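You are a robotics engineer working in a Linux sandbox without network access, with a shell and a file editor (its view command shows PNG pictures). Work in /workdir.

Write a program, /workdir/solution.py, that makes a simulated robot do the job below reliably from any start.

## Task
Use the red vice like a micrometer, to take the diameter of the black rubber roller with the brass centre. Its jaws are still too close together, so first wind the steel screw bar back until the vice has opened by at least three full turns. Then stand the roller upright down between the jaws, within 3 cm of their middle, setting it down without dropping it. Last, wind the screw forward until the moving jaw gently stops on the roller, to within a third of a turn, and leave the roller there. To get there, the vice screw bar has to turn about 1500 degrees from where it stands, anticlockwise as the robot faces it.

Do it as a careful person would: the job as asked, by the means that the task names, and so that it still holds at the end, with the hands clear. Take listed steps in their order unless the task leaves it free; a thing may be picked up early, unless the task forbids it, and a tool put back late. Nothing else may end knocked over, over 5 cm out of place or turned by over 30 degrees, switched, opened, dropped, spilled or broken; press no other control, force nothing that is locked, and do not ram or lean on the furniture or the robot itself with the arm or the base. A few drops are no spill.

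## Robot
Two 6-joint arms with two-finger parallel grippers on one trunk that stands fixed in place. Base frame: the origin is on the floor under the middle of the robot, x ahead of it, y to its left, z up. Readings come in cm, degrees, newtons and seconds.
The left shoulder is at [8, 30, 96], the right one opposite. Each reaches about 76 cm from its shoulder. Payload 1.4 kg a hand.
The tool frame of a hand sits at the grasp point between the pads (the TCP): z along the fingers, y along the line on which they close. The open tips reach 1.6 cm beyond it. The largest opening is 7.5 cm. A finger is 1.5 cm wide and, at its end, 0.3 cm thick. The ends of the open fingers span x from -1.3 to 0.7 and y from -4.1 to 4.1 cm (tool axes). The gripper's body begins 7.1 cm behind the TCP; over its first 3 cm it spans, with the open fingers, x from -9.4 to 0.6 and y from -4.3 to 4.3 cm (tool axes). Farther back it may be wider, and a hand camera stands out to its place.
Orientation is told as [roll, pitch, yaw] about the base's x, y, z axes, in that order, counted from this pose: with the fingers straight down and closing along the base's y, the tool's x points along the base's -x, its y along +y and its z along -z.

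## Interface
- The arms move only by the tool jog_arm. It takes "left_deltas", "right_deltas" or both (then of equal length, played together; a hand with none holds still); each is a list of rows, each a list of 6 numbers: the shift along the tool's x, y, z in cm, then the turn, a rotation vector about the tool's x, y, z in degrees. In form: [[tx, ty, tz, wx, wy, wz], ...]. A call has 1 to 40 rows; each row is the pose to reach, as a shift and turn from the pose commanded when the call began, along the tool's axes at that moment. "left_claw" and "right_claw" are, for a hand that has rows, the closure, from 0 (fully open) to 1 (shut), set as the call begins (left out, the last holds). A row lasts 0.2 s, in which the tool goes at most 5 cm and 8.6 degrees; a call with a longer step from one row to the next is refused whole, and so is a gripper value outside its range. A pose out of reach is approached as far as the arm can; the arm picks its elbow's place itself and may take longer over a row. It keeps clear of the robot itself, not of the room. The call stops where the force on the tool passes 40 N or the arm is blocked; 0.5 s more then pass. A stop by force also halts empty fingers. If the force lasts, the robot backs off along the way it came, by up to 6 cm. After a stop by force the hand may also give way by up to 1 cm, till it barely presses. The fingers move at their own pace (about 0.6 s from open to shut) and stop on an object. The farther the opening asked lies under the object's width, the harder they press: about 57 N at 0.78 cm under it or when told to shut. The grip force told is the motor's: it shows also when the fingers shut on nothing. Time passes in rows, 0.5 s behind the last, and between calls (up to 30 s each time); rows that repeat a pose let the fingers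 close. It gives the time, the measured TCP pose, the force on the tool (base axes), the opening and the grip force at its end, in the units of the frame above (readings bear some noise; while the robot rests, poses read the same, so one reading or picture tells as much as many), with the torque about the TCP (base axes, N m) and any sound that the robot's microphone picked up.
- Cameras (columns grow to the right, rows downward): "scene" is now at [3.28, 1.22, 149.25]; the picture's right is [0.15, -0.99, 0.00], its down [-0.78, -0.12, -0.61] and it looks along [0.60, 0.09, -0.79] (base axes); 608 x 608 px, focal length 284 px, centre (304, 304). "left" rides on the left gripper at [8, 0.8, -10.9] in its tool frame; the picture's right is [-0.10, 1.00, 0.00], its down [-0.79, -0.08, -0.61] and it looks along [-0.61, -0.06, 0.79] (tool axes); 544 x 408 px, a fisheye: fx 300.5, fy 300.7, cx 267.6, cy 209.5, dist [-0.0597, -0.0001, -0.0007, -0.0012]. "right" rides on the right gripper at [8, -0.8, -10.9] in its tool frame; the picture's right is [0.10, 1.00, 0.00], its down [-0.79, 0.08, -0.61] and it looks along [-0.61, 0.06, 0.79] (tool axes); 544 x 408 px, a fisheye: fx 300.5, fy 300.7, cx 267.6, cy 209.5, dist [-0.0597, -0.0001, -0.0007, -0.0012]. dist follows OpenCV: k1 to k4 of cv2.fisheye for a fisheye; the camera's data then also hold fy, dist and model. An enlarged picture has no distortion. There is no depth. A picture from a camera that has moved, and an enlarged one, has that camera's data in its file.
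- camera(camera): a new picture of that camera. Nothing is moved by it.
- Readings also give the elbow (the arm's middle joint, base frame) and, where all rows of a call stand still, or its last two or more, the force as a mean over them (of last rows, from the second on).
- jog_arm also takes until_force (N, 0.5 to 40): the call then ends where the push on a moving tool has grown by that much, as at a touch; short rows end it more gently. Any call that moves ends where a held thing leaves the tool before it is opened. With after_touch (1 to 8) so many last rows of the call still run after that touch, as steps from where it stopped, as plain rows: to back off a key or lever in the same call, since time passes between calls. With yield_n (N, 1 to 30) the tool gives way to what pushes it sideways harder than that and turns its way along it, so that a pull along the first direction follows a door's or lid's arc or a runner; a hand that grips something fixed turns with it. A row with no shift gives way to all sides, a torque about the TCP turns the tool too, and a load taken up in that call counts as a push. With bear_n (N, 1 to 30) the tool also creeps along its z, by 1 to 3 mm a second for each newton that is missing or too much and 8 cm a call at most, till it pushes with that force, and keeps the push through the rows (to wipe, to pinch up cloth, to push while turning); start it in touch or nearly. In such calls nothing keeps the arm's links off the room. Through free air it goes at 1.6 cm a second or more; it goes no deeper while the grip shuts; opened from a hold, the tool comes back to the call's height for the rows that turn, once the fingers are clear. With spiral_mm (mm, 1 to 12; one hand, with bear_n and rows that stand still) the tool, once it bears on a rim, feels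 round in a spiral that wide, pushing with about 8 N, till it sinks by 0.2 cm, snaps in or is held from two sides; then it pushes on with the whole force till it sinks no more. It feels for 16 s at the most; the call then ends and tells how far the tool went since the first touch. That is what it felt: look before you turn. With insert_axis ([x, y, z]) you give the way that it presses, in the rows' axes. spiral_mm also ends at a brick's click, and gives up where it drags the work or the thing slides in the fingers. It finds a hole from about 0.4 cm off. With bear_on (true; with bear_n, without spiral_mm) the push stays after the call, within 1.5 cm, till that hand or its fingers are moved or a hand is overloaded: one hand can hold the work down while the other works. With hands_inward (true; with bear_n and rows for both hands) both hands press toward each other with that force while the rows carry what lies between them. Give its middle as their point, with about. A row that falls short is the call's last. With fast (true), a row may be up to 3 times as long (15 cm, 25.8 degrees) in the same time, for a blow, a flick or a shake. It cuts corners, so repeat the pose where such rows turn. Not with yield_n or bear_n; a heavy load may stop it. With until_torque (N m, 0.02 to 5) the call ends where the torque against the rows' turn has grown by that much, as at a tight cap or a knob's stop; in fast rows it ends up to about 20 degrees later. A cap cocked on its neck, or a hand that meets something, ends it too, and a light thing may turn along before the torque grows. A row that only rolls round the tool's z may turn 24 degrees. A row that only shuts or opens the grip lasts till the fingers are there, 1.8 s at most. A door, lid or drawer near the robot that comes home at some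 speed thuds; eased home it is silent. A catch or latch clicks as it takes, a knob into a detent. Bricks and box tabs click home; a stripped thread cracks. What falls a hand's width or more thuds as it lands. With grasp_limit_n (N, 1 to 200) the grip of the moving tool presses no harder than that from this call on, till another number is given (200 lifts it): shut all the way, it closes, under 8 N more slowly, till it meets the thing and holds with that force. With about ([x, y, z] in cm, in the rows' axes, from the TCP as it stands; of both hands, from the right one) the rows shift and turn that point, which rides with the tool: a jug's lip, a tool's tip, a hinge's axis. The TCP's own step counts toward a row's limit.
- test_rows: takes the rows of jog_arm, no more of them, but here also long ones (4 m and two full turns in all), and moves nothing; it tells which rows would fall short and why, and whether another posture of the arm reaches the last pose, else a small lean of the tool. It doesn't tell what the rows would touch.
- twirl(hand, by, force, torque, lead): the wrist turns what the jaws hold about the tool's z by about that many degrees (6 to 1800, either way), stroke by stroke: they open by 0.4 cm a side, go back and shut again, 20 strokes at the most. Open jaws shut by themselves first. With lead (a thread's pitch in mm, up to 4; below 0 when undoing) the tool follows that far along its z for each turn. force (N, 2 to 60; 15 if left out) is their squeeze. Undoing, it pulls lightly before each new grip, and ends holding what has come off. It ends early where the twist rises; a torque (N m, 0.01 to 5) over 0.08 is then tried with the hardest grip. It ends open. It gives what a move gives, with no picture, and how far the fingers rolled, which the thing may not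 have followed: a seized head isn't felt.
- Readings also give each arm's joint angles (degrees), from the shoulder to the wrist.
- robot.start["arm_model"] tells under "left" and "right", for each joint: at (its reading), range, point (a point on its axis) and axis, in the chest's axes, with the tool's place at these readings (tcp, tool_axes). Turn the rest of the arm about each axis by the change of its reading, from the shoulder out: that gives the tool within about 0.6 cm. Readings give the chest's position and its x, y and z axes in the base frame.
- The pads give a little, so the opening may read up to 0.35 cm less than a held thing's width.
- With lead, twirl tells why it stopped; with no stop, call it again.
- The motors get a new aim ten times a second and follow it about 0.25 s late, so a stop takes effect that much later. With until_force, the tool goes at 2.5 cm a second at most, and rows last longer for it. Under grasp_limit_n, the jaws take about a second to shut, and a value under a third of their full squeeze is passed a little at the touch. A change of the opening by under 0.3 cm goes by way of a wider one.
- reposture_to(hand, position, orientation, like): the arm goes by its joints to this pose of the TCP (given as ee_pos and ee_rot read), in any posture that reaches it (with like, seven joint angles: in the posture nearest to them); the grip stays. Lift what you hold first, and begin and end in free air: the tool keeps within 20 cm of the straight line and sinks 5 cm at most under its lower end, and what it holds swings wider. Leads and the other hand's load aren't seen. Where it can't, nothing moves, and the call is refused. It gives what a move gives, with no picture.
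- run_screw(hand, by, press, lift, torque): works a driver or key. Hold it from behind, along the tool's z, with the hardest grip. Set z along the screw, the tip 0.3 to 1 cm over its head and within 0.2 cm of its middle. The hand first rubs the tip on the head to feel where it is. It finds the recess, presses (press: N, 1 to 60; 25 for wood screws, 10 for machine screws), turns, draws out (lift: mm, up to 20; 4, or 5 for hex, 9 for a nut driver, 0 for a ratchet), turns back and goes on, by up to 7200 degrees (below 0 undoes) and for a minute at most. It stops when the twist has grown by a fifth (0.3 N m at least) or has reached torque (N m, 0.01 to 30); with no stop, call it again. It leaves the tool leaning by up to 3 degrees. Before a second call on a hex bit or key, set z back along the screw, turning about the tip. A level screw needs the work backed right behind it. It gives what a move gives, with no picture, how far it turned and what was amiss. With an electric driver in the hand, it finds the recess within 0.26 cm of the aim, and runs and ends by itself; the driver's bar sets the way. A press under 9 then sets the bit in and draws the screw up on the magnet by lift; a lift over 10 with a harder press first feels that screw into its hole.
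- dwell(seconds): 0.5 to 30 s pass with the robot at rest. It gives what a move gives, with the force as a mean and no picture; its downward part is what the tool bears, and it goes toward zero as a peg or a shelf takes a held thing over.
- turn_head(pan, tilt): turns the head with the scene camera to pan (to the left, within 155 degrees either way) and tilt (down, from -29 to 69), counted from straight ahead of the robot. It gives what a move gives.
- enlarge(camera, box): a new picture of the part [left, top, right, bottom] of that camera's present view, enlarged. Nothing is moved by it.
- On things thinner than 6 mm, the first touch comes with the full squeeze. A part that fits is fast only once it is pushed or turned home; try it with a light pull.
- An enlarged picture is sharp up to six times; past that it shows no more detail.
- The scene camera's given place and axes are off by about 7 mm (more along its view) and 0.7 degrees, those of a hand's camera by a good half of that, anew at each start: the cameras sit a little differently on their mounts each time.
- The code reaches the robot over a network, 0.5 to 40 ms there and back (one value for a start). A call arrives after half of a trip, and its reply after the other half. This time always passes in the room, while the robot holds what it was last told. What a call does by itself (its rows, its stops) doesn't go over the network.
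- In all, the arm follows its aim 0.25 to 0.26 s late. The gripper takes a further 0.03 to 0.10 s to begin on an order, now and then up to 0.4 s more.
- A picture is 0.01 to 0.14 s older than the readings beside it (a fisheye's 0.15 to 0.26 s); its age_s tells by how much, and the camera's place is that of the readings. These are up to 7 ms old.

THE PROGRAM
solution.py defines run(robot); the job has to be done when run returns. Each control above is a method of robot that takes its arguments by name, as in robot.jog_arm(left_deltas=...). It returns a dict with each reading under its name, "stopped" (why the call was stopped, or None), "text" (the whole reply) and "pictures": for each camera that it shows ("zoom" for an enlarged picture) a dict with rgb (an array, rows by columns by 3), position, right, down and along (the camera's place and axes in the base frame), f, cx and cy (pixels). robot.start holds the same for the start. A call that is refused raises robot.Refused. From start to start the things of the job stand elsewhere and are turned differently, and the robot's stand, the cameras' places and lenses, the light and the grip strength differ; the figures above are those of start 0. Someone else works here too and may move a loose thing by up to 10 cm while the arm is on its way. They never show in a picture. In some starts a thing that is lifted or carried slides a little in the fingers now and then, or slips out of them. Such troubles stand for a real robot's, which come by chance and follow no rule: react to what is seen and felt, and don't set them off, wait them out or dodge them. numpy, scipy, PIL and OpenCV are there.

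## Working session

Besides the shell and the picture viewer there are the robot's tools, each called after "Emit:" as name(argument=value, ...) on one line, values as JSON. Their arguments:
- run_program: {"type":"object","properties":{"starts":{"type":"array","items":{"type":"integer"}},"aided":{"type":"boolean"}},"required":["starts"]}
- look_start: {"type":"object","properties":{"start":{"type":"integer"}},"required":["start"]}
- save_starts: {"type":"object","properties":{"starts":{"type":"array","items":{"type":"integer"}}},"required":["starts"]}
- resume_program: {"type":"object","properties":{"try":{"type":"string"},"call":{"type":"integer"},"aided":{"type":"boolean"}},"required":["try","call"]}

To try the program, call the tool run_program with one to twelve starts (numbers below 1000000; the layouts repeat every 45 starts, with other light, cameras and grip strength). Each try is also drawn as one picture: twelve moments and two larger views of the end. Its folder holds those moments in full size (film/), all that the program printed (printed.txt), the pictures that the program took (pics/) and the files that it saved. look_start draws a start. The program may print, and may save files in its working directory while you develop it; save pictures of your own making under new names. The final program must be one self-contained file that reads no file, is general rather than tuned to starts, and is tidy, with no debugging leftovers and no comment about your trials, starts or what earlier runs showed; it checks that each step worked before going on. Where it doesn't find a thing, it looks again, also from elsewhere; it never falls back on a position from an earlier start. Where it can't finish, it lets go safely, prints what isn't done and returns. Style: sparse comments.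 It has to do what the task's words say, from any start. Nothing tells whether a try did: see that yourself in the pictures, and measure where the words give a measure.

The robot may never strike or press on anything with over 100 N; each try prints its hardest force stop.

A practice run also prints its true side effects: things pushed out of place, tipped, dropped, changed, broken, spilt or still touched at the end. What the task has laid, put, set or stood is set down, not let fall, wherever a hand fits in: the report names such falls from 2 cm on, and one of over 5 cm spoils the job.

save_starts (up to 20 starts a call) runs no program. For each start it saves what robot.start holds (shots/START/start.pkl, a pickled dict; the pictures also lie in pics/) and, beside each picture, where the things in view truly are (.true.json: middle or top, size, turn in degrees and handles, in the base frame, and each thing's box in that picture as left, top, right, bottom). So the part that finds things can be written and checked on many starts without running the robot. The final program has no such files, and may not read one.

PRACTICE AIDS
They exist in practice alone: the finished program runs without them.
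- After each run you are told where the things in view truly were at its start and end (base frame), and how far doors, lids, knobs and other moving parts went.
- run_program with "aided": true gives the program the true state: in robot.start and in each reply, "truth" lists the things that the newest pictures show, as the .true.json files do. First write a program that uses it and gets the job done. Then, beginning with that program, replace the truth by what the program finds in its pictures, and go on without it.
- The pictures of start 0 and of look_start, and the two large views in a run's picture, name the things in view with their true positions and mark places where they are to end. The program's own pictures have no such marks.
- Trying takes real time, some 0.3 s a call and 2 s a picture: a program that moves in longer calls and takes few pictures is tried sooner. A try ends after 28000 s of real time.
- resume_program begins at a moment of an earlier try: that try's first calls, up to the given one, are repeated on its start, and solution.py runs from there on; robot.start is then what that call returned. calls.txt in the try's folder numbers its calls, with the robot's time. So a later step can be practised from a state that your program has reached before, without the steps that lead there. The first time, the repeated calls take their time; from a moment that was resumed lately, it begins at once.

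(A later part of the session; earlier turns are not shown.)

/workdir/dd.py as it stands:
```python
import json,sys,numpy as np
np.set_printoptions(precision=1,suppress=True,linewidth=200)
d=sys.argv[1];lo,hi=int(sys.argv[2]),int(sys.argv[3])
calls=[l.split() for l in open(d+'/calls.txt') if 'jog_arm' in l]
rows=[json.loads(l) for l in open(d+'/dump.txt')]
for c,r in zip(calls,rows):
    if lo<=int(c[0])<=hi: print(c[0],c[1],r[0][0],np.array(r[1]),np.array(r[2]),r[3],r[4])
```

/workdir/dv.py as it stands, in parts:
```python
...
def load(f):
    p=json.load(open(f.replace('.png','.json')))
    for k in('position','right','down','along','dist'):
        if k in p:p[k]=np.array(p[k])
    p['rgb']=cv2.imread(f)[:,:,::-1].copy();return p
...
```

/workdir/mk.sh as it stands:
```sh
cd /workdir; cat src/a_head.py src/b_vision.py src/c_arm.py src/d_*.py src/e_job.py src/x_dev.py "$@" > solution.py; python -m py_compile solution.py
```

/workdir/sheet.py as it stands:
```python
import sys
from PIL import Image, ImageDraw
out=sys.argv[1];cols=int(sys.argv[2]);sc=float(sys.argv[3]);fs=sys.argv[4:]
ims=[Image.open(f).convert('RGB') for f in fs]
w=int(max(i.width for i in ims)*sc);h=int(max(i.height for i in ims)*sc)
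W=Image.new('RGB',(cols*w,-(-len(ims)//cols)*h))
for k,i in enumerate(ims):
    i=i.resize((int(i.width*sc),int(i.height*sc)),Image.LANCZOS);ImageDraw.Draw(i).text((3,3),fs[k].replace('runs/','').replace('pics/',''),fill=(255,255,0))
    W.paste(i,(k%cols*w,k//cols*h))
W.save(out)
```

View /workdir/runs/029_start1046/film.png

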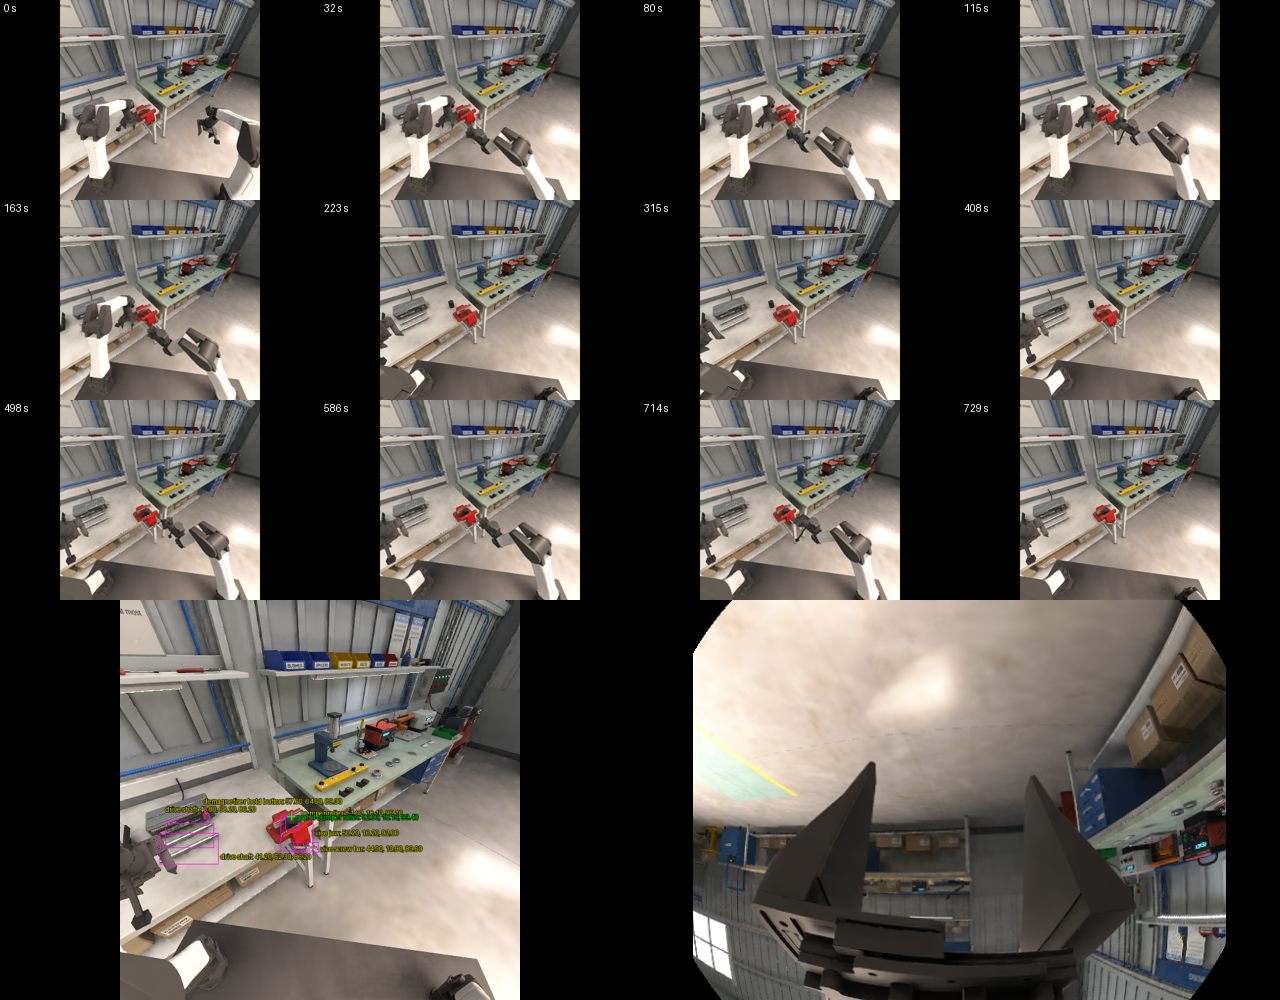

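```bash
cd /workdir && sh mk.sh && echo ok
```

```text
ok
```

Emit:
run_program(starts=[1046], aided=true)

```text
start 1046: the program ran to its end; ended at 575 s after 448 calls; force stops 1, the hardest at 40 N; side effects: none; picture: runs/030_start1046/film.png
truly, at the start (base frame, cm): vice screw bar middle [45.0, 11.1, 89.6], turned to 2880.0 degrees (shut 0.0, open 200.0); bumper roller middle [66.4, 38.3, 88.9], turned -49.0 degrees; vice jaw middle [50.3, 16.4, 92.0], slid to 4.8 (shut 0.0, open 8.0); drive shaft middle [41.2, 62.3, 86.2], turned -44.0 degrees; drive shaft middle [46.8, 68.2, 86.2], turned -41.0 degrees; demagnetiser hold button middle [57.6, 64.6, 89.3], slid to -0.0 (shut 0.0, open 0.4)
truly, at the end (base frame, cm): vice screw bar middle [44.9, 10.9, 89.6], turned to 3010.9 degrees (shut 0.0, open 200.0); bumper roller middle [51.7, 18.0, 95.1], turned -21.0 degrees; vice jaw middle [50.2, 16.2, 92.0], slid to 5.02 (shut 0.0, open 8.0); drive shaft middle [41.2, 62.3, 86.2], turned -44.0 degrees; drive shaft middle [46.8, 68.2, 86.2], turned -41.0 degrees; demagnetiser hold button middle [57.6, 64.6, 89.3], slid to -0.0 (shut 0.0, open 0.4)
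truly, parts that move: vice screw bar turns from 0 (shut) to 200 (open) degrees: 2880 at the start, 2880 to 4335.5 on the way, 3010.9 at the end; vice jaw slides from 0 (shut) to 80 (open) mm: 48 at the start, 48 to 72.3 on the way, 50.2 at the end; demagnetiser hold button slides from 0 (shut) to 4 (open) mm: -0 at the start, -0 to -0 on the way, -0 at the end; runout gauge zero button slides from 0 (shut) to 4 (open) mm: -0 at the start, -0 to -0 on the way, -0 at the end; pressed-in bush slides from 0 (shut) to 10 (open) mm: 0 at the start, 0 to 0 on the way, 0 at the end; air press left button slides from 0 (shut) to 4 (open) mm: -0 at the start, -0 to -0 on the way, -0 at the end
The vice reads 5.2 cm on the roller.
```

```bash
cd /workdir && cp final_b.py solution.py; grep -v '^  want\|^PIC' runs/030_start1046/log.txt | cut -c1-200 | awk '/^roller/{f=1} f' | head -90
```

```text
roller [21.8   4.11 -4.63] [-0.06 -0.18  0.  ] [22.    4.17 -4.6 ] tilt 0
move 3 left [47.5  2.2  0. ] -37 -11
sight True 0.88 210 7.39 [1.15 0.11 0.01] [-0.67 -2.24  2.01]
  close_in [21.95  4.03  5.63] miss [-0.15  0.08 -0.04] sag [ 0.05  0.11 -1.39] [ 0.27  1.19 -0.27] [7.3 0.6 2.5]
watch [ 0.42  0.37 -0.08] [ 1.23 -0.15 -0.  ] 0.95 61 hand [21.91  4.    5.6 ] [22.    4.17 -4.6 ] tilt 0
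move 3 left [47.5  2.2  0. ] -37 -11
  close_in [22.26  4.32  3.73] miss [-0.06 -0.    0.16] sag [-0.03  0.29 -1.49] [ 0.16  1.35 -0.08] [ 3.5 -0.3  1.4]
watch [ 0.07  0.16 -0.  ] [ 1.19 -0.23  0.  ] 0.91 60 hand [22.26  4.34  3.71] [22.    4.17 -4.6 ] tilt 0
  close_in [22.29  4.37  0.69] miss [-0.06 -0.06  0.19] sag [-0.11  0.21 -1.64] [ 0.01  1.5  -0.06] [-6.5 -1.7  0. ]
watch [-0.01  0.07 -0.  ] [ 0.86 -0.49  0.  ] 0.95 63 hand [22.3   4.37  0.7 ] [22.    4.17 -4.6 ] tilt 0
  close_in [22.26  4.31  0.68] miss [-0.1  -0.05  0.2 ] sag [-0.12  0.08 -1.51] [-0.03  1.3  -0.05] [-6.8 -2.1 -2. ]
gripped 5.04 [ 3.66 -0.12  3.97] [22.    4.17 -4.5 ] tilt 0
  close_in [15.66  9.08 16.41] miss [ 0.12 -0.11  0.09] sag [ 0.21  0.06 -0.06] [ 0.21 -0.31 -0.03] [8.6 1.6 4.5]
  close_in [-6.15  6.5  14.4 ] miss [0.02 0.02 0.2 ] sag [ 0.21  0.06 -0.06] [ 0.21 -0.31 -0.03] [ 2.8 -1.2  0.8]
in hand [ 0.04  0.1  -0.01] [ 0.02 -2.44  0.  ] 0.95 41 5.04
sight True 0.93 126 7.39 [1.17 0.12 0.02] [-0.67 -2.29  2.26]
carry believed [-6.25  6.69  8.98] [ 1.09 -2.2 ] true [-6.43  6.72  9.1 ] tilt 2 [ 1.4  0.6 -1.1] 5.04
  close_in [-3.44 -0.06 14.66] miss [ 0.01  0.03 -0.05] sag [ 0.38  0.01 -0.31] [-0.07  0.03  0.17] [-6.3  3.  -4.8]
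in hand [-0.01  0.01 -0.02] [-0.04 -0.07 -0.  ] 0.93 40 5.04
sight True 0.79 93 7.39 [1.28 0.19 0.07] [-0.65 -1.73  2.53]
  close_in [-3.41 -0.06 14.82] miss [-0.01  0.03 -0.19] sag [ 0.38  0.01 -0.31] [-0.07  0.03  0.17] [ 0.2  0.1 -0.6]
carry believed [-3.66 -0.01  9.39] [ 0.05 -0.37] true [-3.81  0.    9.6 ] tilt 4 [ 0.2  0.1 -0.6] 5.04
  close_in [-3.42 -0.07  9.89] miss [-0.    0.03  0.14] sag [0.37 0.03 0.4 ] [-0.77 -1.07  0.29] [ 3.9 -1.7 -1.1]
in hand [ 0.07 -0.04  0.07] [0.21 1.08 0.  ] 1.0 25 5.04
sight True 0.79 69 7.39 [1.17 0.17 0.16] [-0.64 -2.29  2.18]
  close_in [-3.42 -0.11 10.07] miss [-0.17  0.06 -0.12] sag [0.37 0.03 0.4 ] [-0.77 -1.07  0.29] [ 5.3 -2.6  1.5]
carry believed [-3.6  -0.09  4.72] [-0.22  0.87] true [-3.67  0.14  4.9 ] tilt 3 [ 5.3 -2.6  1.5] 5.04
  close_in [-3.45 -0.06  8.05] miss [-0.14 -0.   -0.1 ] sag [0.37 0.03 0.4 ] [-0.77 -1.07  0.29] [ 3.5 -2.5  1. ]
low believed [-3.63 -0.02  2.7 ] [-0.08  0.82] true [-3.67  0.14  2.9 ] tilt 3 [ 3.5 -2.5  1. ] 5.04
down 0.4 believed [-3.69  0.03  2.27] [-0.04  0.91] true [-3.74  0.21  2.4 ] tilt 3 [ 5.4 -4.5  1.6] 5.04
down 0.8 believed [-3.69 -0.02  1.96] [-0.08  0.82] true [-3.74  0.21  2.2 ] tilt 3 [ 4.6 -2.7  1.2] 5.04
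down 1.2 believed [-3.65 -0.02  1.64] [-0.22  0.87] true [-3.74  0.21  1.8 ] tilt 3 [ 6.1 -2.1  0. ] 5.04
down 1.6 believed [-3.66 -0.05  1.59] [-0.5   0.77] true [-3.74  0.21  1.8 ] tilt 3 [ 0.9 -0.5  0.4] 5.04
down 2.0 believed [-3.58 -0.01  1.54] [-0.64  0.38] true [-3.74  0.21  1.8 ] tilt 3 [ 7.  -4.4  3.9] 5.04
open [-3.88  0.21  1.6 ] tilt 0
overview [52.68 19.44 90.07] 7.39 7.39 0.73 210
  roller? [ 1.29 -2.63 -4.6 ] 1.0 15 True 42
  roller? [ 1.25 -2.61 -4.6 ] 1.0 15 True 40
  roller? [ 0.16 -2.   -4.6 ] 0.45 9 True 38
  roller? [-3.02 -0.21  1.6 ] 0.7 32 True 34
  roller? [-3.86  0.17  1.58] 0.79 34 True 32
  roller? [-3.87  0.18  1.59] 0.79 34 True 30
roller [-3.86  0.17  1.58] [-0.38  0.13  0.  ] [-3.88  0.21  1.6 ] tilt 0
crank right -1 75 11 18 [[-10, 0, -60], [-10, 0, -60], [-10, 0, -60], [-10, 0, -60], [-10, 0, -60], [-20, 0, -45], [-10, 0, -30], [0, 0, -15], [0, 0, 0], [0, 0, 15], [-10, 10, 30], [0, 10, 45], [0, 10
sight True 0.62 96 7.39 [ 2.98 -0.16 -1.55] [-6.97 -0.04 -0.3 ]
sight True 0.75 163 7.39 [ 2.98 -0.21 -1.86] [-6.55  1.02 -0.41]
bar error -0.2 clarity 6.2 screw 4317 true 4316.8
sight True 0.7 102 7.22 [ 2.71 -0.18 -1.57] [-6.55  0.09  0.09]
bar error 5.8 clarity 4.1 screw 4220 true 4220.6
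sight True 0.65 95 6.92 [ 2.73 -0.23 -1.55] [-6.43  0.19  0.14]
bar error 5.5 clarity 3.3 screw 4036 true 4034.8
sight True 0.68 94 6.63 [ 2.74 -0.16 -1.53] [-6.64  0.11  0.  ]
bar error 3.9 clarity 4.1 screw 3860 true 3859.7
sight True 0.68 100 6.33 [ 2.73 -0.13 -1.51] [-6.72  0.1   0.  ]
bar error 3.9 clarity 3.9 screw 3680 true 3679.8
sight True 0.68 97 6.02 [ 2.75 -0.11 -1.5 ] [-6.66  0.2   0.08]
bar error 5.5 clarity 3.7 screw 3496 true 3496.1
sight True 0.69 97 5.73 [ 2.74 -0.12 -1.53] [-6.72  0.19  0.06]
bar error 2.9 clarity 3.9 screw 3318 true 3318.6
sight True 0.66 95 5.42 [ 2.75 -0.12 -1.52] [-6.62  0.2   0.11]
bar error 4.4 clarity 3.4 screw 3134 true 3134.2
sight True 0.72 105 5.13 [ 2.73 -0.09 -1.5 ] [-6.87  0.14 -0.03]
bar error 7.0 clarity 3.7 screw 2965 true 2964.9
overview [52.62 19.43 90.13] 5.14 5.14 0.76 198
read_screw 2966 2966 9.1 true 2964.9
crank right 1 105 9 13 [[10, 0, 60], [10, 0, 60], [10, 0, 60], [10, 0, 60], [10, 0, 60], [20, -10, 45], [10, 0, 30], [0, 0, 15], [0, 0, 0], [0, 0, -15], [10, 0, -30], [0, 10, -45], [0, 10, -60], [0, 1
sight True 0.75 114 5.14 [ 2.8   0.54 -2.41] [-4.13  0.36 -0.18]
sight True 0.58 111 5.14 [ 2.64  0.01 -2.02] [-5.67 -1.01 -0.14]
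bar error -0.5 clarity 9.6 screw 2965 true 2964.9
sight True 0.65 103 5.17 [ 3.01  0.44 -2.11] [-4.92  0.72 -0.26]
bar error -1.4 clarity 4.4 screw 2983 true 2982.8
sight True 0.73 132 5.23 [ 2.85  0.58 -2.3 ] [-4.9   0.21 -0.88]
bar error -5.7 clarity 4.4 screw 3011 true 3010.9
overview [52.62 19.43 90.13] 5.21 5.22 0.77 202
read_screw 3008 3011 12.6 true 3010.9
overview [52.67 19.45 90.08] 5.23 5.22 0.74 195
  roller? [-2.74  0.16  1.58] 0.74 26 True 29
  roller? [-2.75  0.17  1.59] 0.74 26 True 27
  roller? [-2.76  0.17  1.59] 0.74 26 True 26
roller [-2.74  0.16  1.58] [-0.31  0.09  0.  ] [-2.75  0.21  1.6 ] tilt 0
```

```bash
cd /workdir && grep -n 'STOPPED\|TROUBLE\|NOTE' runs/030_start1046/log.txt | cut -c1-250; n=$(grep -n STOPPED runs/030_start1046/log.txt | head -1 | cut -d: -f1); sed -n "$((n-25)),$((n+25))p" runs/030_start1046/log.txt | cut -c1-220; grep '^crank' runs/030_start1046/log.txt
```

```text
1:STOPPED call 2 jog_arm stopped in row 3 (left hand): the force on the tool passed its limit at 40 N (the readings are from after the stop); the commanded pose is now the measured one
137:NOTE call 168 left hand out of reach, approached as far as the arm can row 8 (row 8: joint 4 at its end (1 is at the shoulder); short by 1.6 cm and 0.0 degrees)
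crank right 1 105 15 11 [[10, 0, 60], [10, 0, 60], [10, 0, 60], [10, 0, 60], [10, 0, 60], [20, 0, 45], [10, 0, 30], [0, 10, 15], [0, 10, 0], [10, 10, -15], [10, 10, -15], [10, 10, -30], [10, 10, -45], [0, 20, -60], [0, 30, -75]]
crank right -1 75 11 12 [[-10, 0, -45], [-10, 0, -45], [-10, 0, -60], [-10, 0, -60], [-10, 0, -60], [-20, 0, -45], [-10, 0, -30], [0, 0, -15], [10, 0, 0], [0, 10, 15], [-10, 10, 30], [0, 10, 45], [0, 10, 45], [0, 10, 45], [0, 10, 45]]
crank right -1 75 11 18 [[-10, 0, -60], [-10, 0, -60], [-10, 0, -60], [-10, 0, -60], [-10, 0, -60], [-20, 0, -45], [-10, 0, -30], [0, 0, -15], [0, 0, 0], [0, 0, 15], [-10, 10, 30], [0, 10, 45], [0, 10, 45], [0, 10, 45], [0, 10, 45]]
crank right 1 105 9 13 [[10, 0, 60], [10, 0, 60], [10, 0, 60], [10, 0, 60], [10, 0, 60], [20, -10, 45], [10, 0, 30], [0, 0, 15], [0, 0, 0], [0, 0, -15], [10, 0, -30], [0, 10, -45], [0, 10, -60], [0, 10, -60], [0, 10, -60]]sed: invalid option -- '2'
Usage: sed [OPTION]... {script-only-if-no-other-script} [input-file]...

  -n, --quiet, --silent
                 suppress automatic printing of pattern space
      --debug
                 annotate program execution
  -e script, --expression=script
                 add the script to the commands to be executed
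  -f script-file, --file=script-file
                 add the contents of script-file to the commands to be executed
  --follow-symlinks
                 follow symlinks when processing in place
  -i[SUFFIX], --in-place[=SUFFIX]
                 edit files in place (makes backup if SUFFIX supplied)
  -l N, --line-length=N
                 specify the desired line-wrap length for the 'l' command
  --posix
                 disable all GNU extensions.
  -E, -r, --regexp-extended
                 use extended regular expressions in the script
                 (for portability use POSIX -E).
  -s, --separate
                 consider files as separate rather than as a single,
                 continuous long stream.
      --sandbox
                 operate in sandbox mode (disable e/r/w commands).
  -u, --unbuffered
                 load minimal amounts of data from the input files and flush
                 the output buffers more often
  -z, --null-data
                 separate lines by NUL characters
      --help     display this help and exit
      --version  output version information and exit

If no -e, --expression, -f, or --file option is given, then the first
non-option argument is taken as the sed script to interpret.  All
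remaining arguments are names of input files; if no input files are
specified, then the standard input is read.

GNU sed home page: <https://www.gnu.org/software/sed/>.
General help using GNU software: <https://www.gnu.org/gethelp/>.
```

```bash
cd /workdir && ls runs/029_start1046/pics | grep png | tr '\n' ' '; P=runs/029_start1046/pics; python sheet.py v/a.png 4 0.62 $P/007_zoom.png $P/204_zoom.png $P/230_zoom.png $P/232_zoom.png $P/279_zoom.png $P/325_zoom.png $P/356_zoom.png $P/411_zoom.png
```

```text
000_left.png 000_right.png 000_scene.png 006_scene.png 007_zoom.png 012_right.png 017_right.png 034_right.png 056_right.png 078_right.png 100_right.png 121_right.png 141_right.png 163_right.png 183_right.png 197_right.png 203_scene.png 204_zoom.png 208_right.png 213_right.png 226_right.png 229_scene.png 230_zoom.png 231_scene.png 232_zoom.png 236_left.png 248_left.png 258_left.png 267_left.png 278_scene.png 279_zoom.png 283_left.png 295_left.png 304_left.png 314_left.png 324_scene.png 325_zoom.png 329_left.png 341_left.png 345_left.png 349_left.png 355_scene.png 356_zoom.png 360_left.png 368_left.png 372_left.png 375_left.png 388_left.png 392_left.png 399_left.png 410_scene.png 411_zoom.png 415_right.png 419_right.png 435_right.png 454_right.png 474_right.png 493_right.png 512_right.png 532_right.png 550_right.png 574_right.png 577_scene.png 578_zoom.png 582_right.png 586_right.png 597_right.png 610_right.png 613_scene.png 614_zoom.png 615_scene.png 616_zoom.png 
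```

View /workdir/v/a.png

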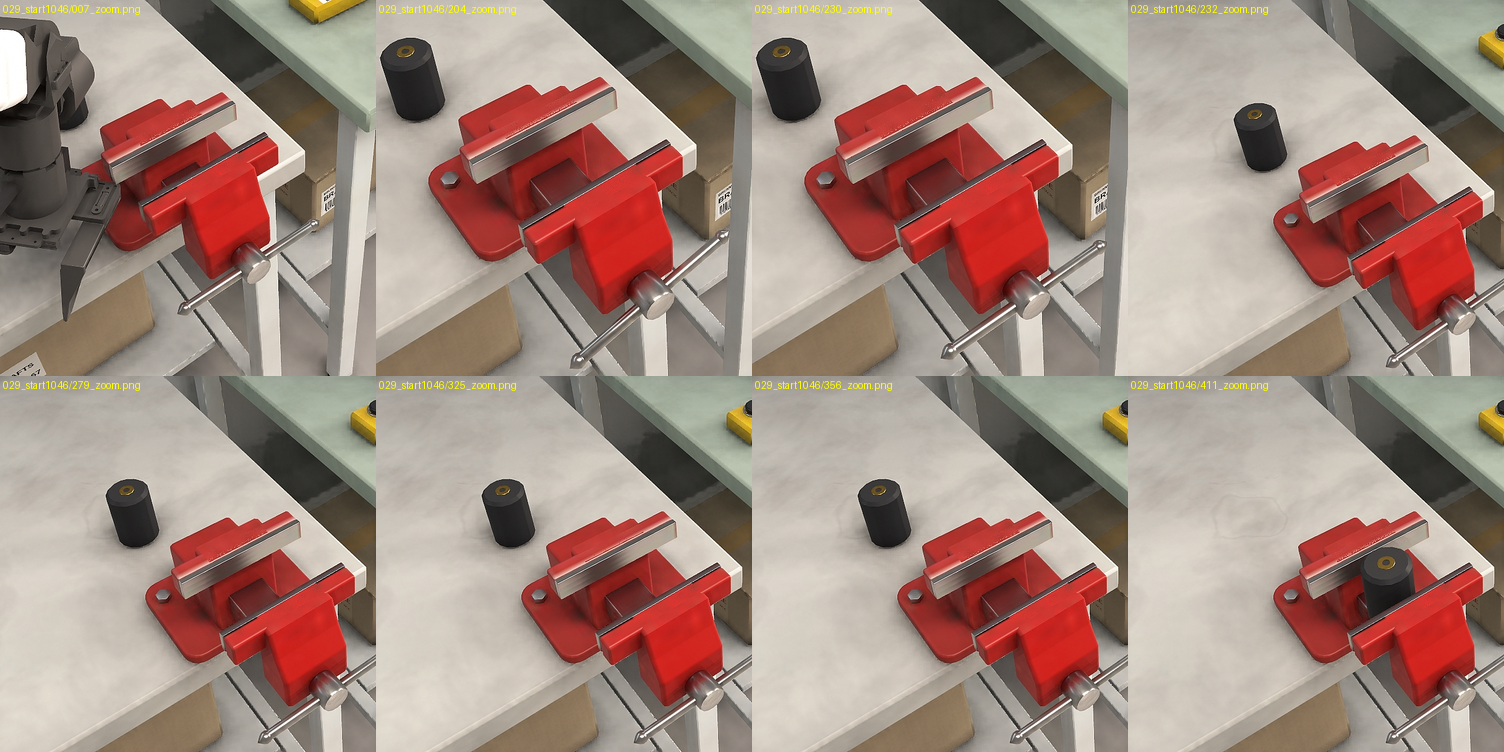

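```bash
cd /workdir && python dd.py runs/030_start1046 0 6; head -3 runs/030_start1046/dump.txt; python - <<'E'
import json,numpy as np
np.set_printoptions(precision=2,suppress=True)
for n in '000 236 248 258 267 283 295 304 314 329 341 345 349 360 368 372 375'.split():
    j=json.load(open(f'runs/029_start1046/pics/{n}_left.json'))
    print(n,np.array(j['position']),np.array(j['along']),np.array(j['right']))
E
F=runs/029_start1046/film; python sheet.py v/a.png 3 0.85 $F/00_0s.png $F/01_32s.png $F/05_223s.png $F/06_315s.png $F/07_408s.png $F/08_498s.png
```

```text
1 1.4 l [ 0.2 24.2 78.9 76.5  0.2  0.3] [-0.8 30.7 85.  71.9  4.9 -1.3] [-10.1, -4.1, -32.1] [2.04, 3.12, -0.03]
2 2.3 l [ 52.2 -26.1 113.1  63.   -0.1   0.1] [ 0.9 30.2 85.5 71.8  3.9 -0.6] [1.5, 0.5, -1.1] [0.06, 0.08, -0.03]
3 3.5 r [-0.2 24.4 76.2 80.2  0.5 -0.3] [-0.3 25.  77.1 79.6  0.5 -0.4] [-1.5, -0.7, -3.1] [0.0, -0.09, -0.04]
4 5.8 r [-52.2 -26.1 113.1  63.    0.1  -0.1] [-51.7 -25.7 112.8  63.2  -1.    0.6] [3.6, -0.9, 4.1] [0.03, 0.06, -0.12]
["left", [0.2472454192073788, 24.232672250394288, 78.93462922237305, 76.53149194077237, 0.19817817371388113, 0.3472427363762711], [-0.765505113132964, 30.679034245852733, 84.97799705759618, 71.85314961407984, 4.935795289203542, -1.2596350389658761], [-10.1, -4.1, -32.1], [2.04, 3.12, -0.03], [0.8, 30.8, 0.0, 84.8, 71.9, 95.0, 1.3]]
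["left", [52.15617132137909, -26.057172767173526, 113.07998812569518, 62.977276803228264, -0.07808558817271606, 0.1352484153920304], [0.86528709732051, 30.195653051311933, 85.52996325766854, 71.81792721859433, 3.9169133859842256, -0.6307560324905805], [1.5, 0.5, -1.1], [0.06, 0.08, -0.03], [-0.9, 30.3, 0.0, 85.4, 71.8, 94.0, 0.6]]
["right", [-0.23706922301395777, 24.445859168319064, 76.16675525055042, 80.19031299200311, 0.4952851550335106, -0.3370489595206926], [-0.2504698634817318, 25.01470856279915, 77.09145071241726, 79.59686607422255, 0.48959359433054556, -0.3503283959059289], [-1.5, -0.7, -3.1], [0.0, -0.09, -0.04], [-0.2, 25.2, 0.0, 76.8, 79.8, 89.5, -0.3]]
000 [31.74 30.94 98.13] [ 0.61 -0.06 -0.79] [0.1  0.99 0.  ]
236 [ 30.84  13.81 112.57] [ 0.87  0.48 -0.13] [-0.49  0.87 -0.05]
248 [ 52.75  36.43 103.57] [ 0.99  0.1  -0.13] [-0.09  0.99  0.04]
258 [ 53.49  36.72 100.96] [ 0.98  0.1  -0.14] [-0.1   0.99  0.04]
267 [53.38 36.77 97.99] [ 0.99  0.1  -0.13] [-0.1   0.99  0.05]
283 [ 31.04  13.7  111.5 ] [ 0.86  0.5  -0.1 ] [-0.51  0.85 -0.12]
295 [ 52.81  36.48 103.33] [ 0.99  0.1  -0.13] [-0.1   0.99  0.03]
304 [ 53.45  36.77 101.18] [ 0.98  0.1  -0.15] [-0.09  0.99  0.05]
314 [53.4  36.79 97.54] [ 0.98  0.11 -0.14] [-0.1   0.99  0.04]
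329 [ 29.45  13.25 109.97] [ 0.86  0.5  -0.05] [-0.5   0.85 -0.18]
341 [ 52.83  36.48 103.89] [ 0.99  0.1  -0.11] [-0.09  0.99  0.03]
345 [ 52.96  36.54 101.9 ] [ 0.98  0.1  -0.17] [-0.09  0.99  0.06]
349 [53.58 36.82 99.33] [ 0.97  0.11 -0.2 ] [-0.09  0.99  0.09]
360 [ 33.48  12.74 105.29] [ 0.84  0.52 -0.17] [-0.52  0.85  0.05]
368 [53.16 36.42 97.47] [ 0.99  0.1  -0.14] [-0.09  0.99  0.06]
372 [53.2  36.83 96.09] [ 0.99  0.1  -0.14] [-0.1   0.99  0.05]
375 [53.19 36.84 92.93] [ 0.98  0.1  -0.14] [-0.1   0.99  0.05]
```

View /workdir/v/a.png

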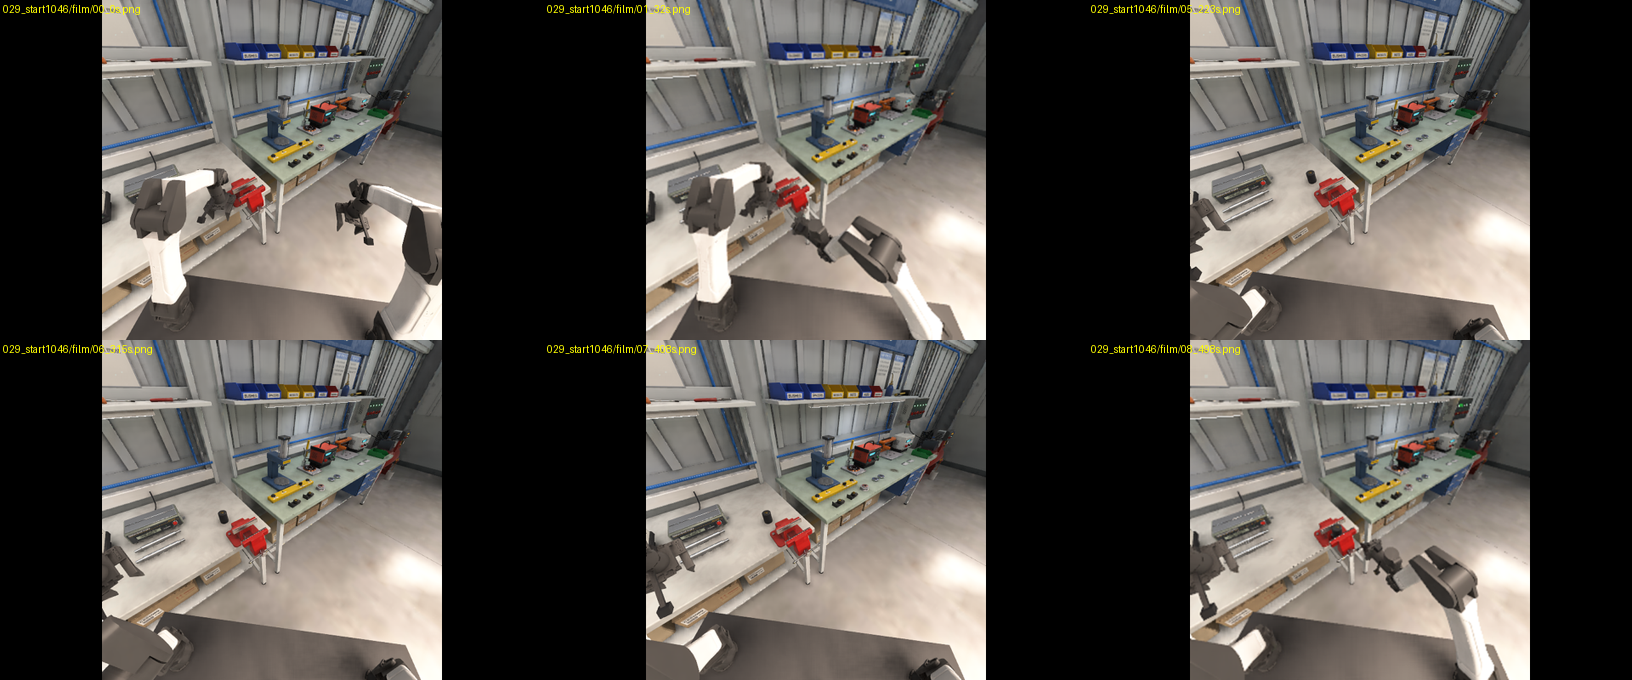

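```bash
cd /workdir && cat src/a_head.py; ls shots | wc -l; ls runs | awk -F'start' '{ if ($2%45==11) print }'; sed -n '1,12p;168,206p' runs/029_start1046/calls.txt | tr '\n' ';'
```

```text
"""Gauge the rubber roller in the red vice: wind open, stand the roller in, wind gently shut.

Lengths are in cm, angles in degrees. The vice's frame has its origin on the screw's axis in the
face of the fixed jaw, x along the screw away from the bar, and z up.
"""
import itertools
from collections import namedtuple

import cv2
import numpy as np
from scipy.ndimage import map_coordinates, minimum_filter
from scipy.spatial.transform import Rotation

X, Y, Z = np.eye(3)
FINGERS_DOWN = np.diag([-1.0, 1.0, -1.0])

PITCH = 0.6
SHUT_GAP = 0.2
BENCH = -4.6
SLIDE_TOP = 1.6
JAW_TOP = 7.6
BAR_OUT = 7.35
BAR_REACH = 8.2
ROLLER_RADIUS = 2.6
ROLLER_HEIGHT = 7.8
FULL_OPENING = 7.5
CARRY_HEIGHT = 16.5
FORBIDDEN = 1e4


class Trouble(Exception):
    """A step that cannot be finished."""


# ---------------------------------------------------------------- geometry

def turned(R, vectors):
    return np.einsum("...ij,...j->...i", R, vectors)


class Pose(namedtuple("Pose", "p R")):
    """A place and its axes, or an array of them."""

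    def place(self, points):
        return turned(self.R, points) + self.p

    def local(self, points):
        return (np.asarray(points, float) - self.p) @ self.R

    def shifted(self, by):
        return Pose(self.p + by, self.R)

    def carry(self, inner):
        return Pose(self.place(inner.p), self.R @ inner.R)

    def inverse(self):
        return Pose(-self.p @ self.R, self.R.T)


def rotation(vector):
    return Rotation.from_rotvec(np.array(vector, float), degrees=True).as_matrix()


def turn_vector(matrix):
    return Rotation.from_matrix(matrix).as_rotvec(degrees=True)


def attitude(yaw, dip, roll=0.0):
    """Tool axes for fingers that point along yaw, dip below the level."""
    about = np.multiply.outer
    return rotation(about(yaw, Z)) @ rotation(about(dip - 90, Y)) @ FINGERS_DOWN @ rotation(about(roll, Z))


def unit(v):
    return v / (np.linalg.norm(v, axis=-1, keepdims=True) + 1e-12)


def bearing(v):
    return float(np.degrees(np.arctan2(v[1], v[0])))


def angle_between(a, b):
    return float(np.degrees(np.arccos(np.clip(unit(a) @ unit(b), -1, 1))))


def wrap(angle, period=360.0):
    return (angle + period / 2) % period - period / 2


def circle(radius, count):
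    t = np.arange(count) * 2 * np.pi / count
    return radius * np.stack([np.cos(t), np.sin(t)], 1)


def line(start, end, step=3.0, turn=6.0):
    """Poses after start up to end, no farther apart than step and turn."""
    spin = turn_vector(start.R.T @ end.R)
    n = int(np.ceil(max(np.linalg.norm(end.p - start.p) / step, np.linalg.norm(spin) / turn, 1)))
    return [Pose(start.p + (end.p - start.p) * k / n, start.R @ rotation(spin * k / n))
            for k in range(1, n + 1)]


class Prism:
    """A convex profile drawn out along one axis."""

    def __init__(self, profile, axis, low, high, red=False, moves=False):
        profile = np.array(profile, float)
        self.red, self.moves = red, moves
        self.corners = V = np.vstack([np.insert(profile, axis, end, axis=1) for end in (low, high)])
        n = len(profile)
        normals = unit(np.vstack([np.cross(np.roll(V[:n], -1, 0) - V[:n], V[n] - V[0]),
                                  V[0] - V[n], V[n] - V[0]]))
        on_face = np.vstack([V[:n], V[0], V[n]])
        self.normals = normals * np.sign(((on_face - V.mean(0)) * normals).sum(1))[:, None]
        self.levels = (self.normals * on_face).sum(1)
        self.edges = [(V[a], V[b]) for i in range(n)
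                      for a, b in ((i, (i + 1) % n), (n + i, n + (i + 1) % n), (i, n + i))]

    def distance(self, points, gap=0.0):
        return ((points + X * gap * self.moves) @ self.normals.T - self.levels).max(-1)

    def hit(self, origin, rays, gap):
        slope = rays @ self.normals.T
        slope[np.abs(slope) < 1e-9] = 1e-9
        t = (self.levels - self.normals @ (origin + X * gap * self.moves)) / slope
        enter = np.where(slope < 0, t, -np.inf).max(1)
        leave = np.where(slope > 0, t, np.inf).min(1)
        return np.where((enter < leave) & (enter > 0), enter, np.inf)


def block(x0, x1, y0, y1, z0, z1, **kind):
    return Prism([(x0, z0), (x1, z0), (x1, z1), (x0, z1)], 1, y0, y1, **kind)


def room(spheres, pose, things, gap=0.0):
    """The least distance between the things and balls that are carried at the pose."""
    centres = pose.p[..., None, :] + spheres[:, :3] @ np.swapaxes(pose.R, -1, -2)
    return np.min([(thing.distance(centres, gap) - spheres[:, 3]).min(-1) for thing in things], 0)


def shortage(have, wanted, least):
    """A cost that grows as a margin shrinks from what is wanted, and forbids one under the least."""
    return 30 * (np.maximum(wanted - have, 0) / (wanted - least)) ** 2 + FORBIDDEN * (have < least)


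def along_edges(edges, spacing):
    points, tangents = [], []
    for a, b in edges:
        n = max(1, int(np.linalg.norm(b - a) / spacing))
        points.append(a + np.outer((np.arange(n) + 0.5) / n, b - a))
        tangents.append(np.tile(unit(b - a), (n, 1)))
    return np.vstack(points), np.vstack(tangents)


def rounded_foot():
    centres = [(10.03, 6.6), (0.91, 6.6), (0.91, -6.6), (10.03, -6.6)]
    arc = circle(1.76, 12)
    return [np.add(c, arc[(3 * k + i) % 12]) for k, c in enumerate(centres) for i in range(4)]


# Back to front, then the slide.
VICE = [
    Prism(rounded_foot(), 2, BENCH, -3.42, red=True),
    block(0.97, 11.12, -3.89, 3.89, -3.42, 2.0, red=True),
    Prism([(0.97, 2.0), (4.13, 2.0), (3.62, JAW_TOP), (0.97, JAW_TOP)], 1, -3.89, 3.89, red=True),
    block(0.9, 2.48, -7, 7, 4.95, JAW_TOP, red=True),
    block(0, 0.9, -7, 7, 5.3, JAW_TOP + 0.02),
    block(-0.73, 0, -7, 7, 5.3, JAW_TOP + 0.02, moves=True),
    block(-2.31, -0.73, -7, 7, 4.95, JAW_TOP, red=True, moves=True),
    Prism([(-5.44, -1.72), (-0.77, -1.72), (-0.77, JAW_TOP), (-3.02, JAW_TOP), (-5.44, 2.09)],
          1, -3.54, 3.54, red=True, moves=True),
    Prism(circle(1.45, 12), 0, -8.3, -5.44, moves=True),
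    block(-0.77, 10.0, -2.14, 2.14, -1.9, SLIDE_TOP, moves=True),
]
TABLE = block(-1.0, 90, -150, 150, BENCH - 4, BENCH)
CLUTTER = [block(-1.0, 90, 22, 150, BENCH, BENCH + 9), block(-1.0, 90, -150, -26, BENCH, BENCH + 9)]
BOLTS = [Prism(circle(0.75, 6) + (9.3, y), 2, BENCH, -2.8) for y in (6.5, -6.5)]
BAR_SWEEP = Prism(circle(BAR_REACH, 16), 0, -BAR_OUT - 0.6, -BAR_OUT + 0.6, moves=True)
LEVEL_BAR = block(-BAR_OUT - 0.7, -BAR_OUT + 0.7, -BAR_REACH, BAR_REACH, -1.2, 1.2, moves=True)
ROBOT_PLATE = block(-8, 16.5, -43, 43, 80, 89.5)
ROLLER = np.vstack([np.insert(circle(ROLLER_RADIUS - chamfer, 28), 2, z, axis=1) for chamfer, z in
                    ((0.35, 0), (0, 0.35), (0, ROLLER_HEIGHT - 0.45), (0.35, ROLLER_HEIGHT - 0.1))])


def bar_direction(angle):
    """In the vice's frame; the angle grows anticlockwise as one faces the screw."""
    return np.array([0.0, -np.cos(np.radians(angle)), np.sin(np.radians(angle))])


def bar_bearing(point):
    return float(np.degrees(np.arctan2(point[2], -point[1])))


def gap_at(screw):
    """The gap between the jaws; the screw's angle counts from the shut vice, where the bar lies level."""
    return SHUT_GAP + screw * PITCH / 360


def screw_at(gap):
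    return (gap - SHUT_GAP) * 360 / PITCH
150
029_start1046
030_start1046
1 1.4 s jog_arm;2 2.3 s jog_arm;3 3.4 s jog_arm;4 5.7 s jog_arm;5 5.8 s camera;6 5.8 s enlarge;7 14.2 s jog_arm;8 14.9 s jog_arm;9 15.9 s dwell;10 15.9 s camera;11 21.8 s jog_arm;12 23.1 s jog_arm;168 210.5 s camera;169 212.9 s jog_arm;170 215.6 s jog_arm;171 218.1 s jog_arm;172 223.5 s jog_arm;173 223.5 s camera;174 223.5 s enlarge;175 232.6 s jog_arm;176 233.4 s jog_arm;177 234.4 s dwell;178 234.4 s camera;179 239.5 s jog_arm;180 240.8 s jog_arm;181 241.8 s dwell;182 241.8 s camera;183 243.4 s jog_arm;184 244.7 s jog_arm;185 246.0 s jog_arm;186 247.0 s jog_arm;187 247.7 s jog_arm;188 248.4 s jog_arm;189 249.2 s jog_arm;190 250.4 s jog_arm;191 251.3 s jog_arm;192 252.6 s jog_arm;193 253.6 s dwell;194 253.6 s camera;195 256.4 s jog_arm;196 262.3 s jog_arm;197 262.3 s camera;198 262.4 s enlarge;199 262.6 s camera;200 262.7 s enlarge;201 272.2 s jog_arm;202 272.9 s jog_arm;203 273.9 s dwell;204 273.9 s camera;205 275.6 s jog_arm;206 278.8 s jog_arm;
```

```bash
cd /workdir && P=runs/029_start1046/pics; python sheet.py v/a.png 2 1.2 $P/000_left.png $P/007_zoom.png
```

```text
(no output)
```

View /workdir/v/a.png

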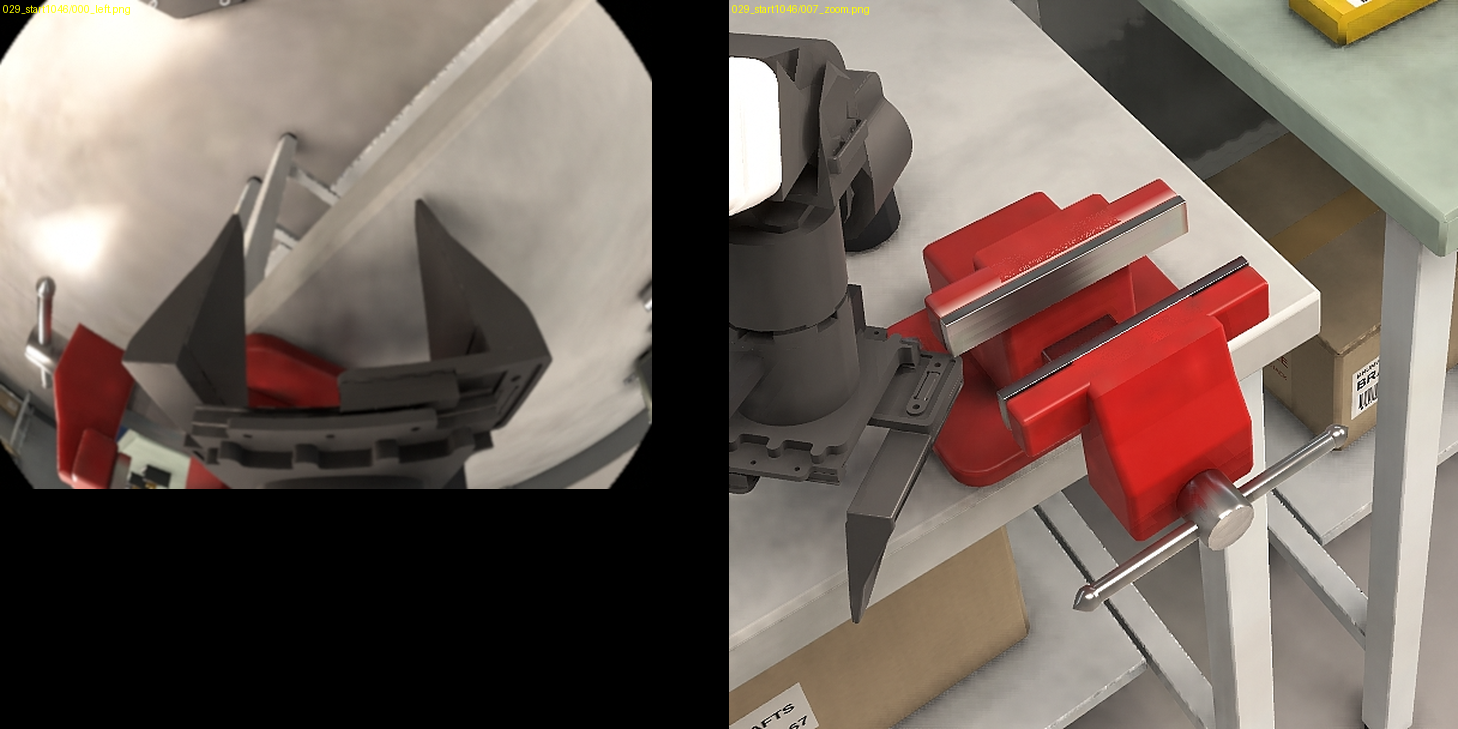

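```bash
cd /workdir && ls shots/400 shots/400/pics; python - <<'E'
import json,glob
j=json.load(open(glob.glob('/workdir/shots/400/pics/*scene.true.json')[0]))
print(json.dumps(j)[:1500])
E
cat > solution.py <<'E'
def run(robot):
    print(robot.start["text"])
E
```

```text
shots/400:
pics
start.pkl

shots/400/pics:
000_left.json
000_left.png
000_left.true.json
000_right.json
000_right.png
000_right.true.json
000_scene.json
000_scene.png
000_scene.true.json
{"time_s": 0.0, "things": [{"name": "vice screw bar", "centre": [39.7, -29.0, 89.6], "handles": [[39.5, -29.0, 89.6]], "moves": "turns", "axis": [-1.0, 0.0, 0.0], "pivot": [41.3, -29.0, 89.6], "now": 2880.0, "shut_open": [0.0, 200.0], "box": [298, 274, 357, 300]}, {"name": "bumper roller", "centre": [69.8, -26.9, 88.9], "size": [5.2, 5.2, 7.9], "yaw": -5.0, "tilt": 0, "foot_top_z": [85.0, 92.9], "box": [264, 202, 283, 233]}, {"name": "vice jaw", "centre": [47.2, -29.0, 92.0], "moves": "slides", "axis": [-1.0, 0.0, 0.0], "now": 4.8, "shut_open": [0.0, 8.0], "box": [289, 236, 346, 289]}, {"name": "belt pulley", "centre": [61.0, 53.8, 86.3], "size": [7.6, 7.5, 2.6], "yaw": -93.0, "tilt": 0, "foot_top_z": [85.0, 87.6]}, {"name": "drive shaft", "centre": [66.4, 9.9, 86.2], "size": [22.0, 2.4, 2.4], "yaw": -89.0, "tilt": 0, "foot_top_z": [85.0, 87.4], "box": [110, 256, 195, 289]}, {"name": "drive shaft", "centre": [74.5, 10.1, 86.2], "size": [22.0, 2.4, 2.4], "yaw": -86.0, "tilt": 0, "foot_top_z": [85.0, 87.4], "box": [107, 237, 188, 269]}, {"name": "runout gauge zero button", "centre": [80.4, 33.7, 95.0], "handles": [[79.9, 33.7, 95.0]], "moves": "slides", "axis": [1.0, 0.0, 0.0], "now": -0.0, "shut_open": [0.0, 0.4], "box": [27, 238, 39, 246]}, {"name": "belt pulley", "centre": [60.8, 65.9, 86.3], "size": [7.6, 7.5, 2.6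], "yaw": -87.0, "tilt": 0, "foot_top_z": [85.0, 87.6]}, {"name": "bushed bracket", "centre": [59.0, -74.7, 86.7], "size": [11.4, 4.8, 3.4], "yaw": -86.0, "tilt": 
```

Emit:
resume_program(try="029_start1046", call=169)

```text
start 1046: the program ran to its end; ended at 213 s after 0 calls; force stops 1, the hardest at 40 N; side effects: none; picture: runs/031_start1046/film.png
truly, at the start (base frame, cm): vice screw bar middle [45.0, 11.1, 89.6], turned to 2880.0 degrees (shut 0.0, open 200.0); bumper roller middle [66.4, 38.3, 88.9], turned -49.0 degrees; vice jaw middle [50.3, 16.4, 92.0], slid to 4.8 (shut 0.0, open 8.0); drive shaft middle [41.2, 62.3, 86.2], turned -44.0 degrees; drive shaft middle [46.8, 68.2, 86.2], turned -41.0 degrees; demagnetiser hold button middle [57.6, 64.6, 89.3], slid to -0.0 (shut 0.0, open 0.4)
truly, at the end (base frame, cm): vice screw bar middle [43.3, 9.4, 89.6], turned to 4334.3 degrees (shut 0.0, open 200.0); bumper roller middle [66.4, 38.3, 88.9], turned -49.0 degrees; vice jaw middle [48.6, 14.7, 92.0], slid to 7.22 (shut 0.0, open 8.0); drive shaft middle [41.2, 62.3, 86.2], turned -44.0 degrees; drive shaft middle [46.8, 68.2, 86.2], turned -41.0 degrees; demagnetiser hold button middle [57.6, 64.6, 89.3], slid to -0.0 (shut 0.0, open 0.4)
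truly, parts that move: vice screw bar turns from 0 (shut) to 200 (open) degrees: 2880 at the start, 2880 to 4334.3 on the way, 4334.3 at the end; vice jaw slides from 0 (shut) to 80 (open) mm: 48 at the start, 48 to 72.2 on the way, 72.2 at the end; demagnetiser hold button slides from 0 (shut) to 4 (open) mm: -0 at the start, -0 to -0 on the way, -0 at the end
t: 212.9
left_ee_pos: [37.91, 31.72, 91.96]
left_ee_rot: [9.6, 13.3, 1.8]
left_contact_force: [-2.4, -4.2, -30.1]
left_torque: [2.19, 3.15, 0.0]
left_gripper_width: 7.49
left_finger_force: 0.4
left_joint angles: [1.1, 34.3, 0.0, 78.0, 81.5, 98.9, 2.9]
left_elbow: [22.64, 29.73, 117.6]
left hand out of reach, approached as far as the arm can: row 8 (row 8: joint 4 at its end (1 is at the shoulder); short by 2.0 cm and 0.0 degrees)
right_ee_pos: [38.04, 10.71, 91.05]
right_ee_rot: [82.7, -61.0, -28.7]
right_contact_force: [0.5, 0.8, 2.6]
right_torque: [-0.1, 0.01, -0.05]
right_gripper_width: 0.02
right_finger_force: 9.4
right_joint angles: [47.0, 32.0, 0.0, 132.5, -70.9, 82.1, 28.3]
right_elbow: [16.82, -18.24, 118.44]
left joints allow a turn about the tool's z of: [120.0, -120.0]
chest position: [0.04, 0.01, 95.99]
chest axes: [[1.0, 0.0, -0.0006], [0.0, 1.0, -0.0001], [0.0006, 0.0001, 1.0]]
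head pan, tilt: [5.8, 40.9]
stops so far: 1, the hardest at 40 N
```

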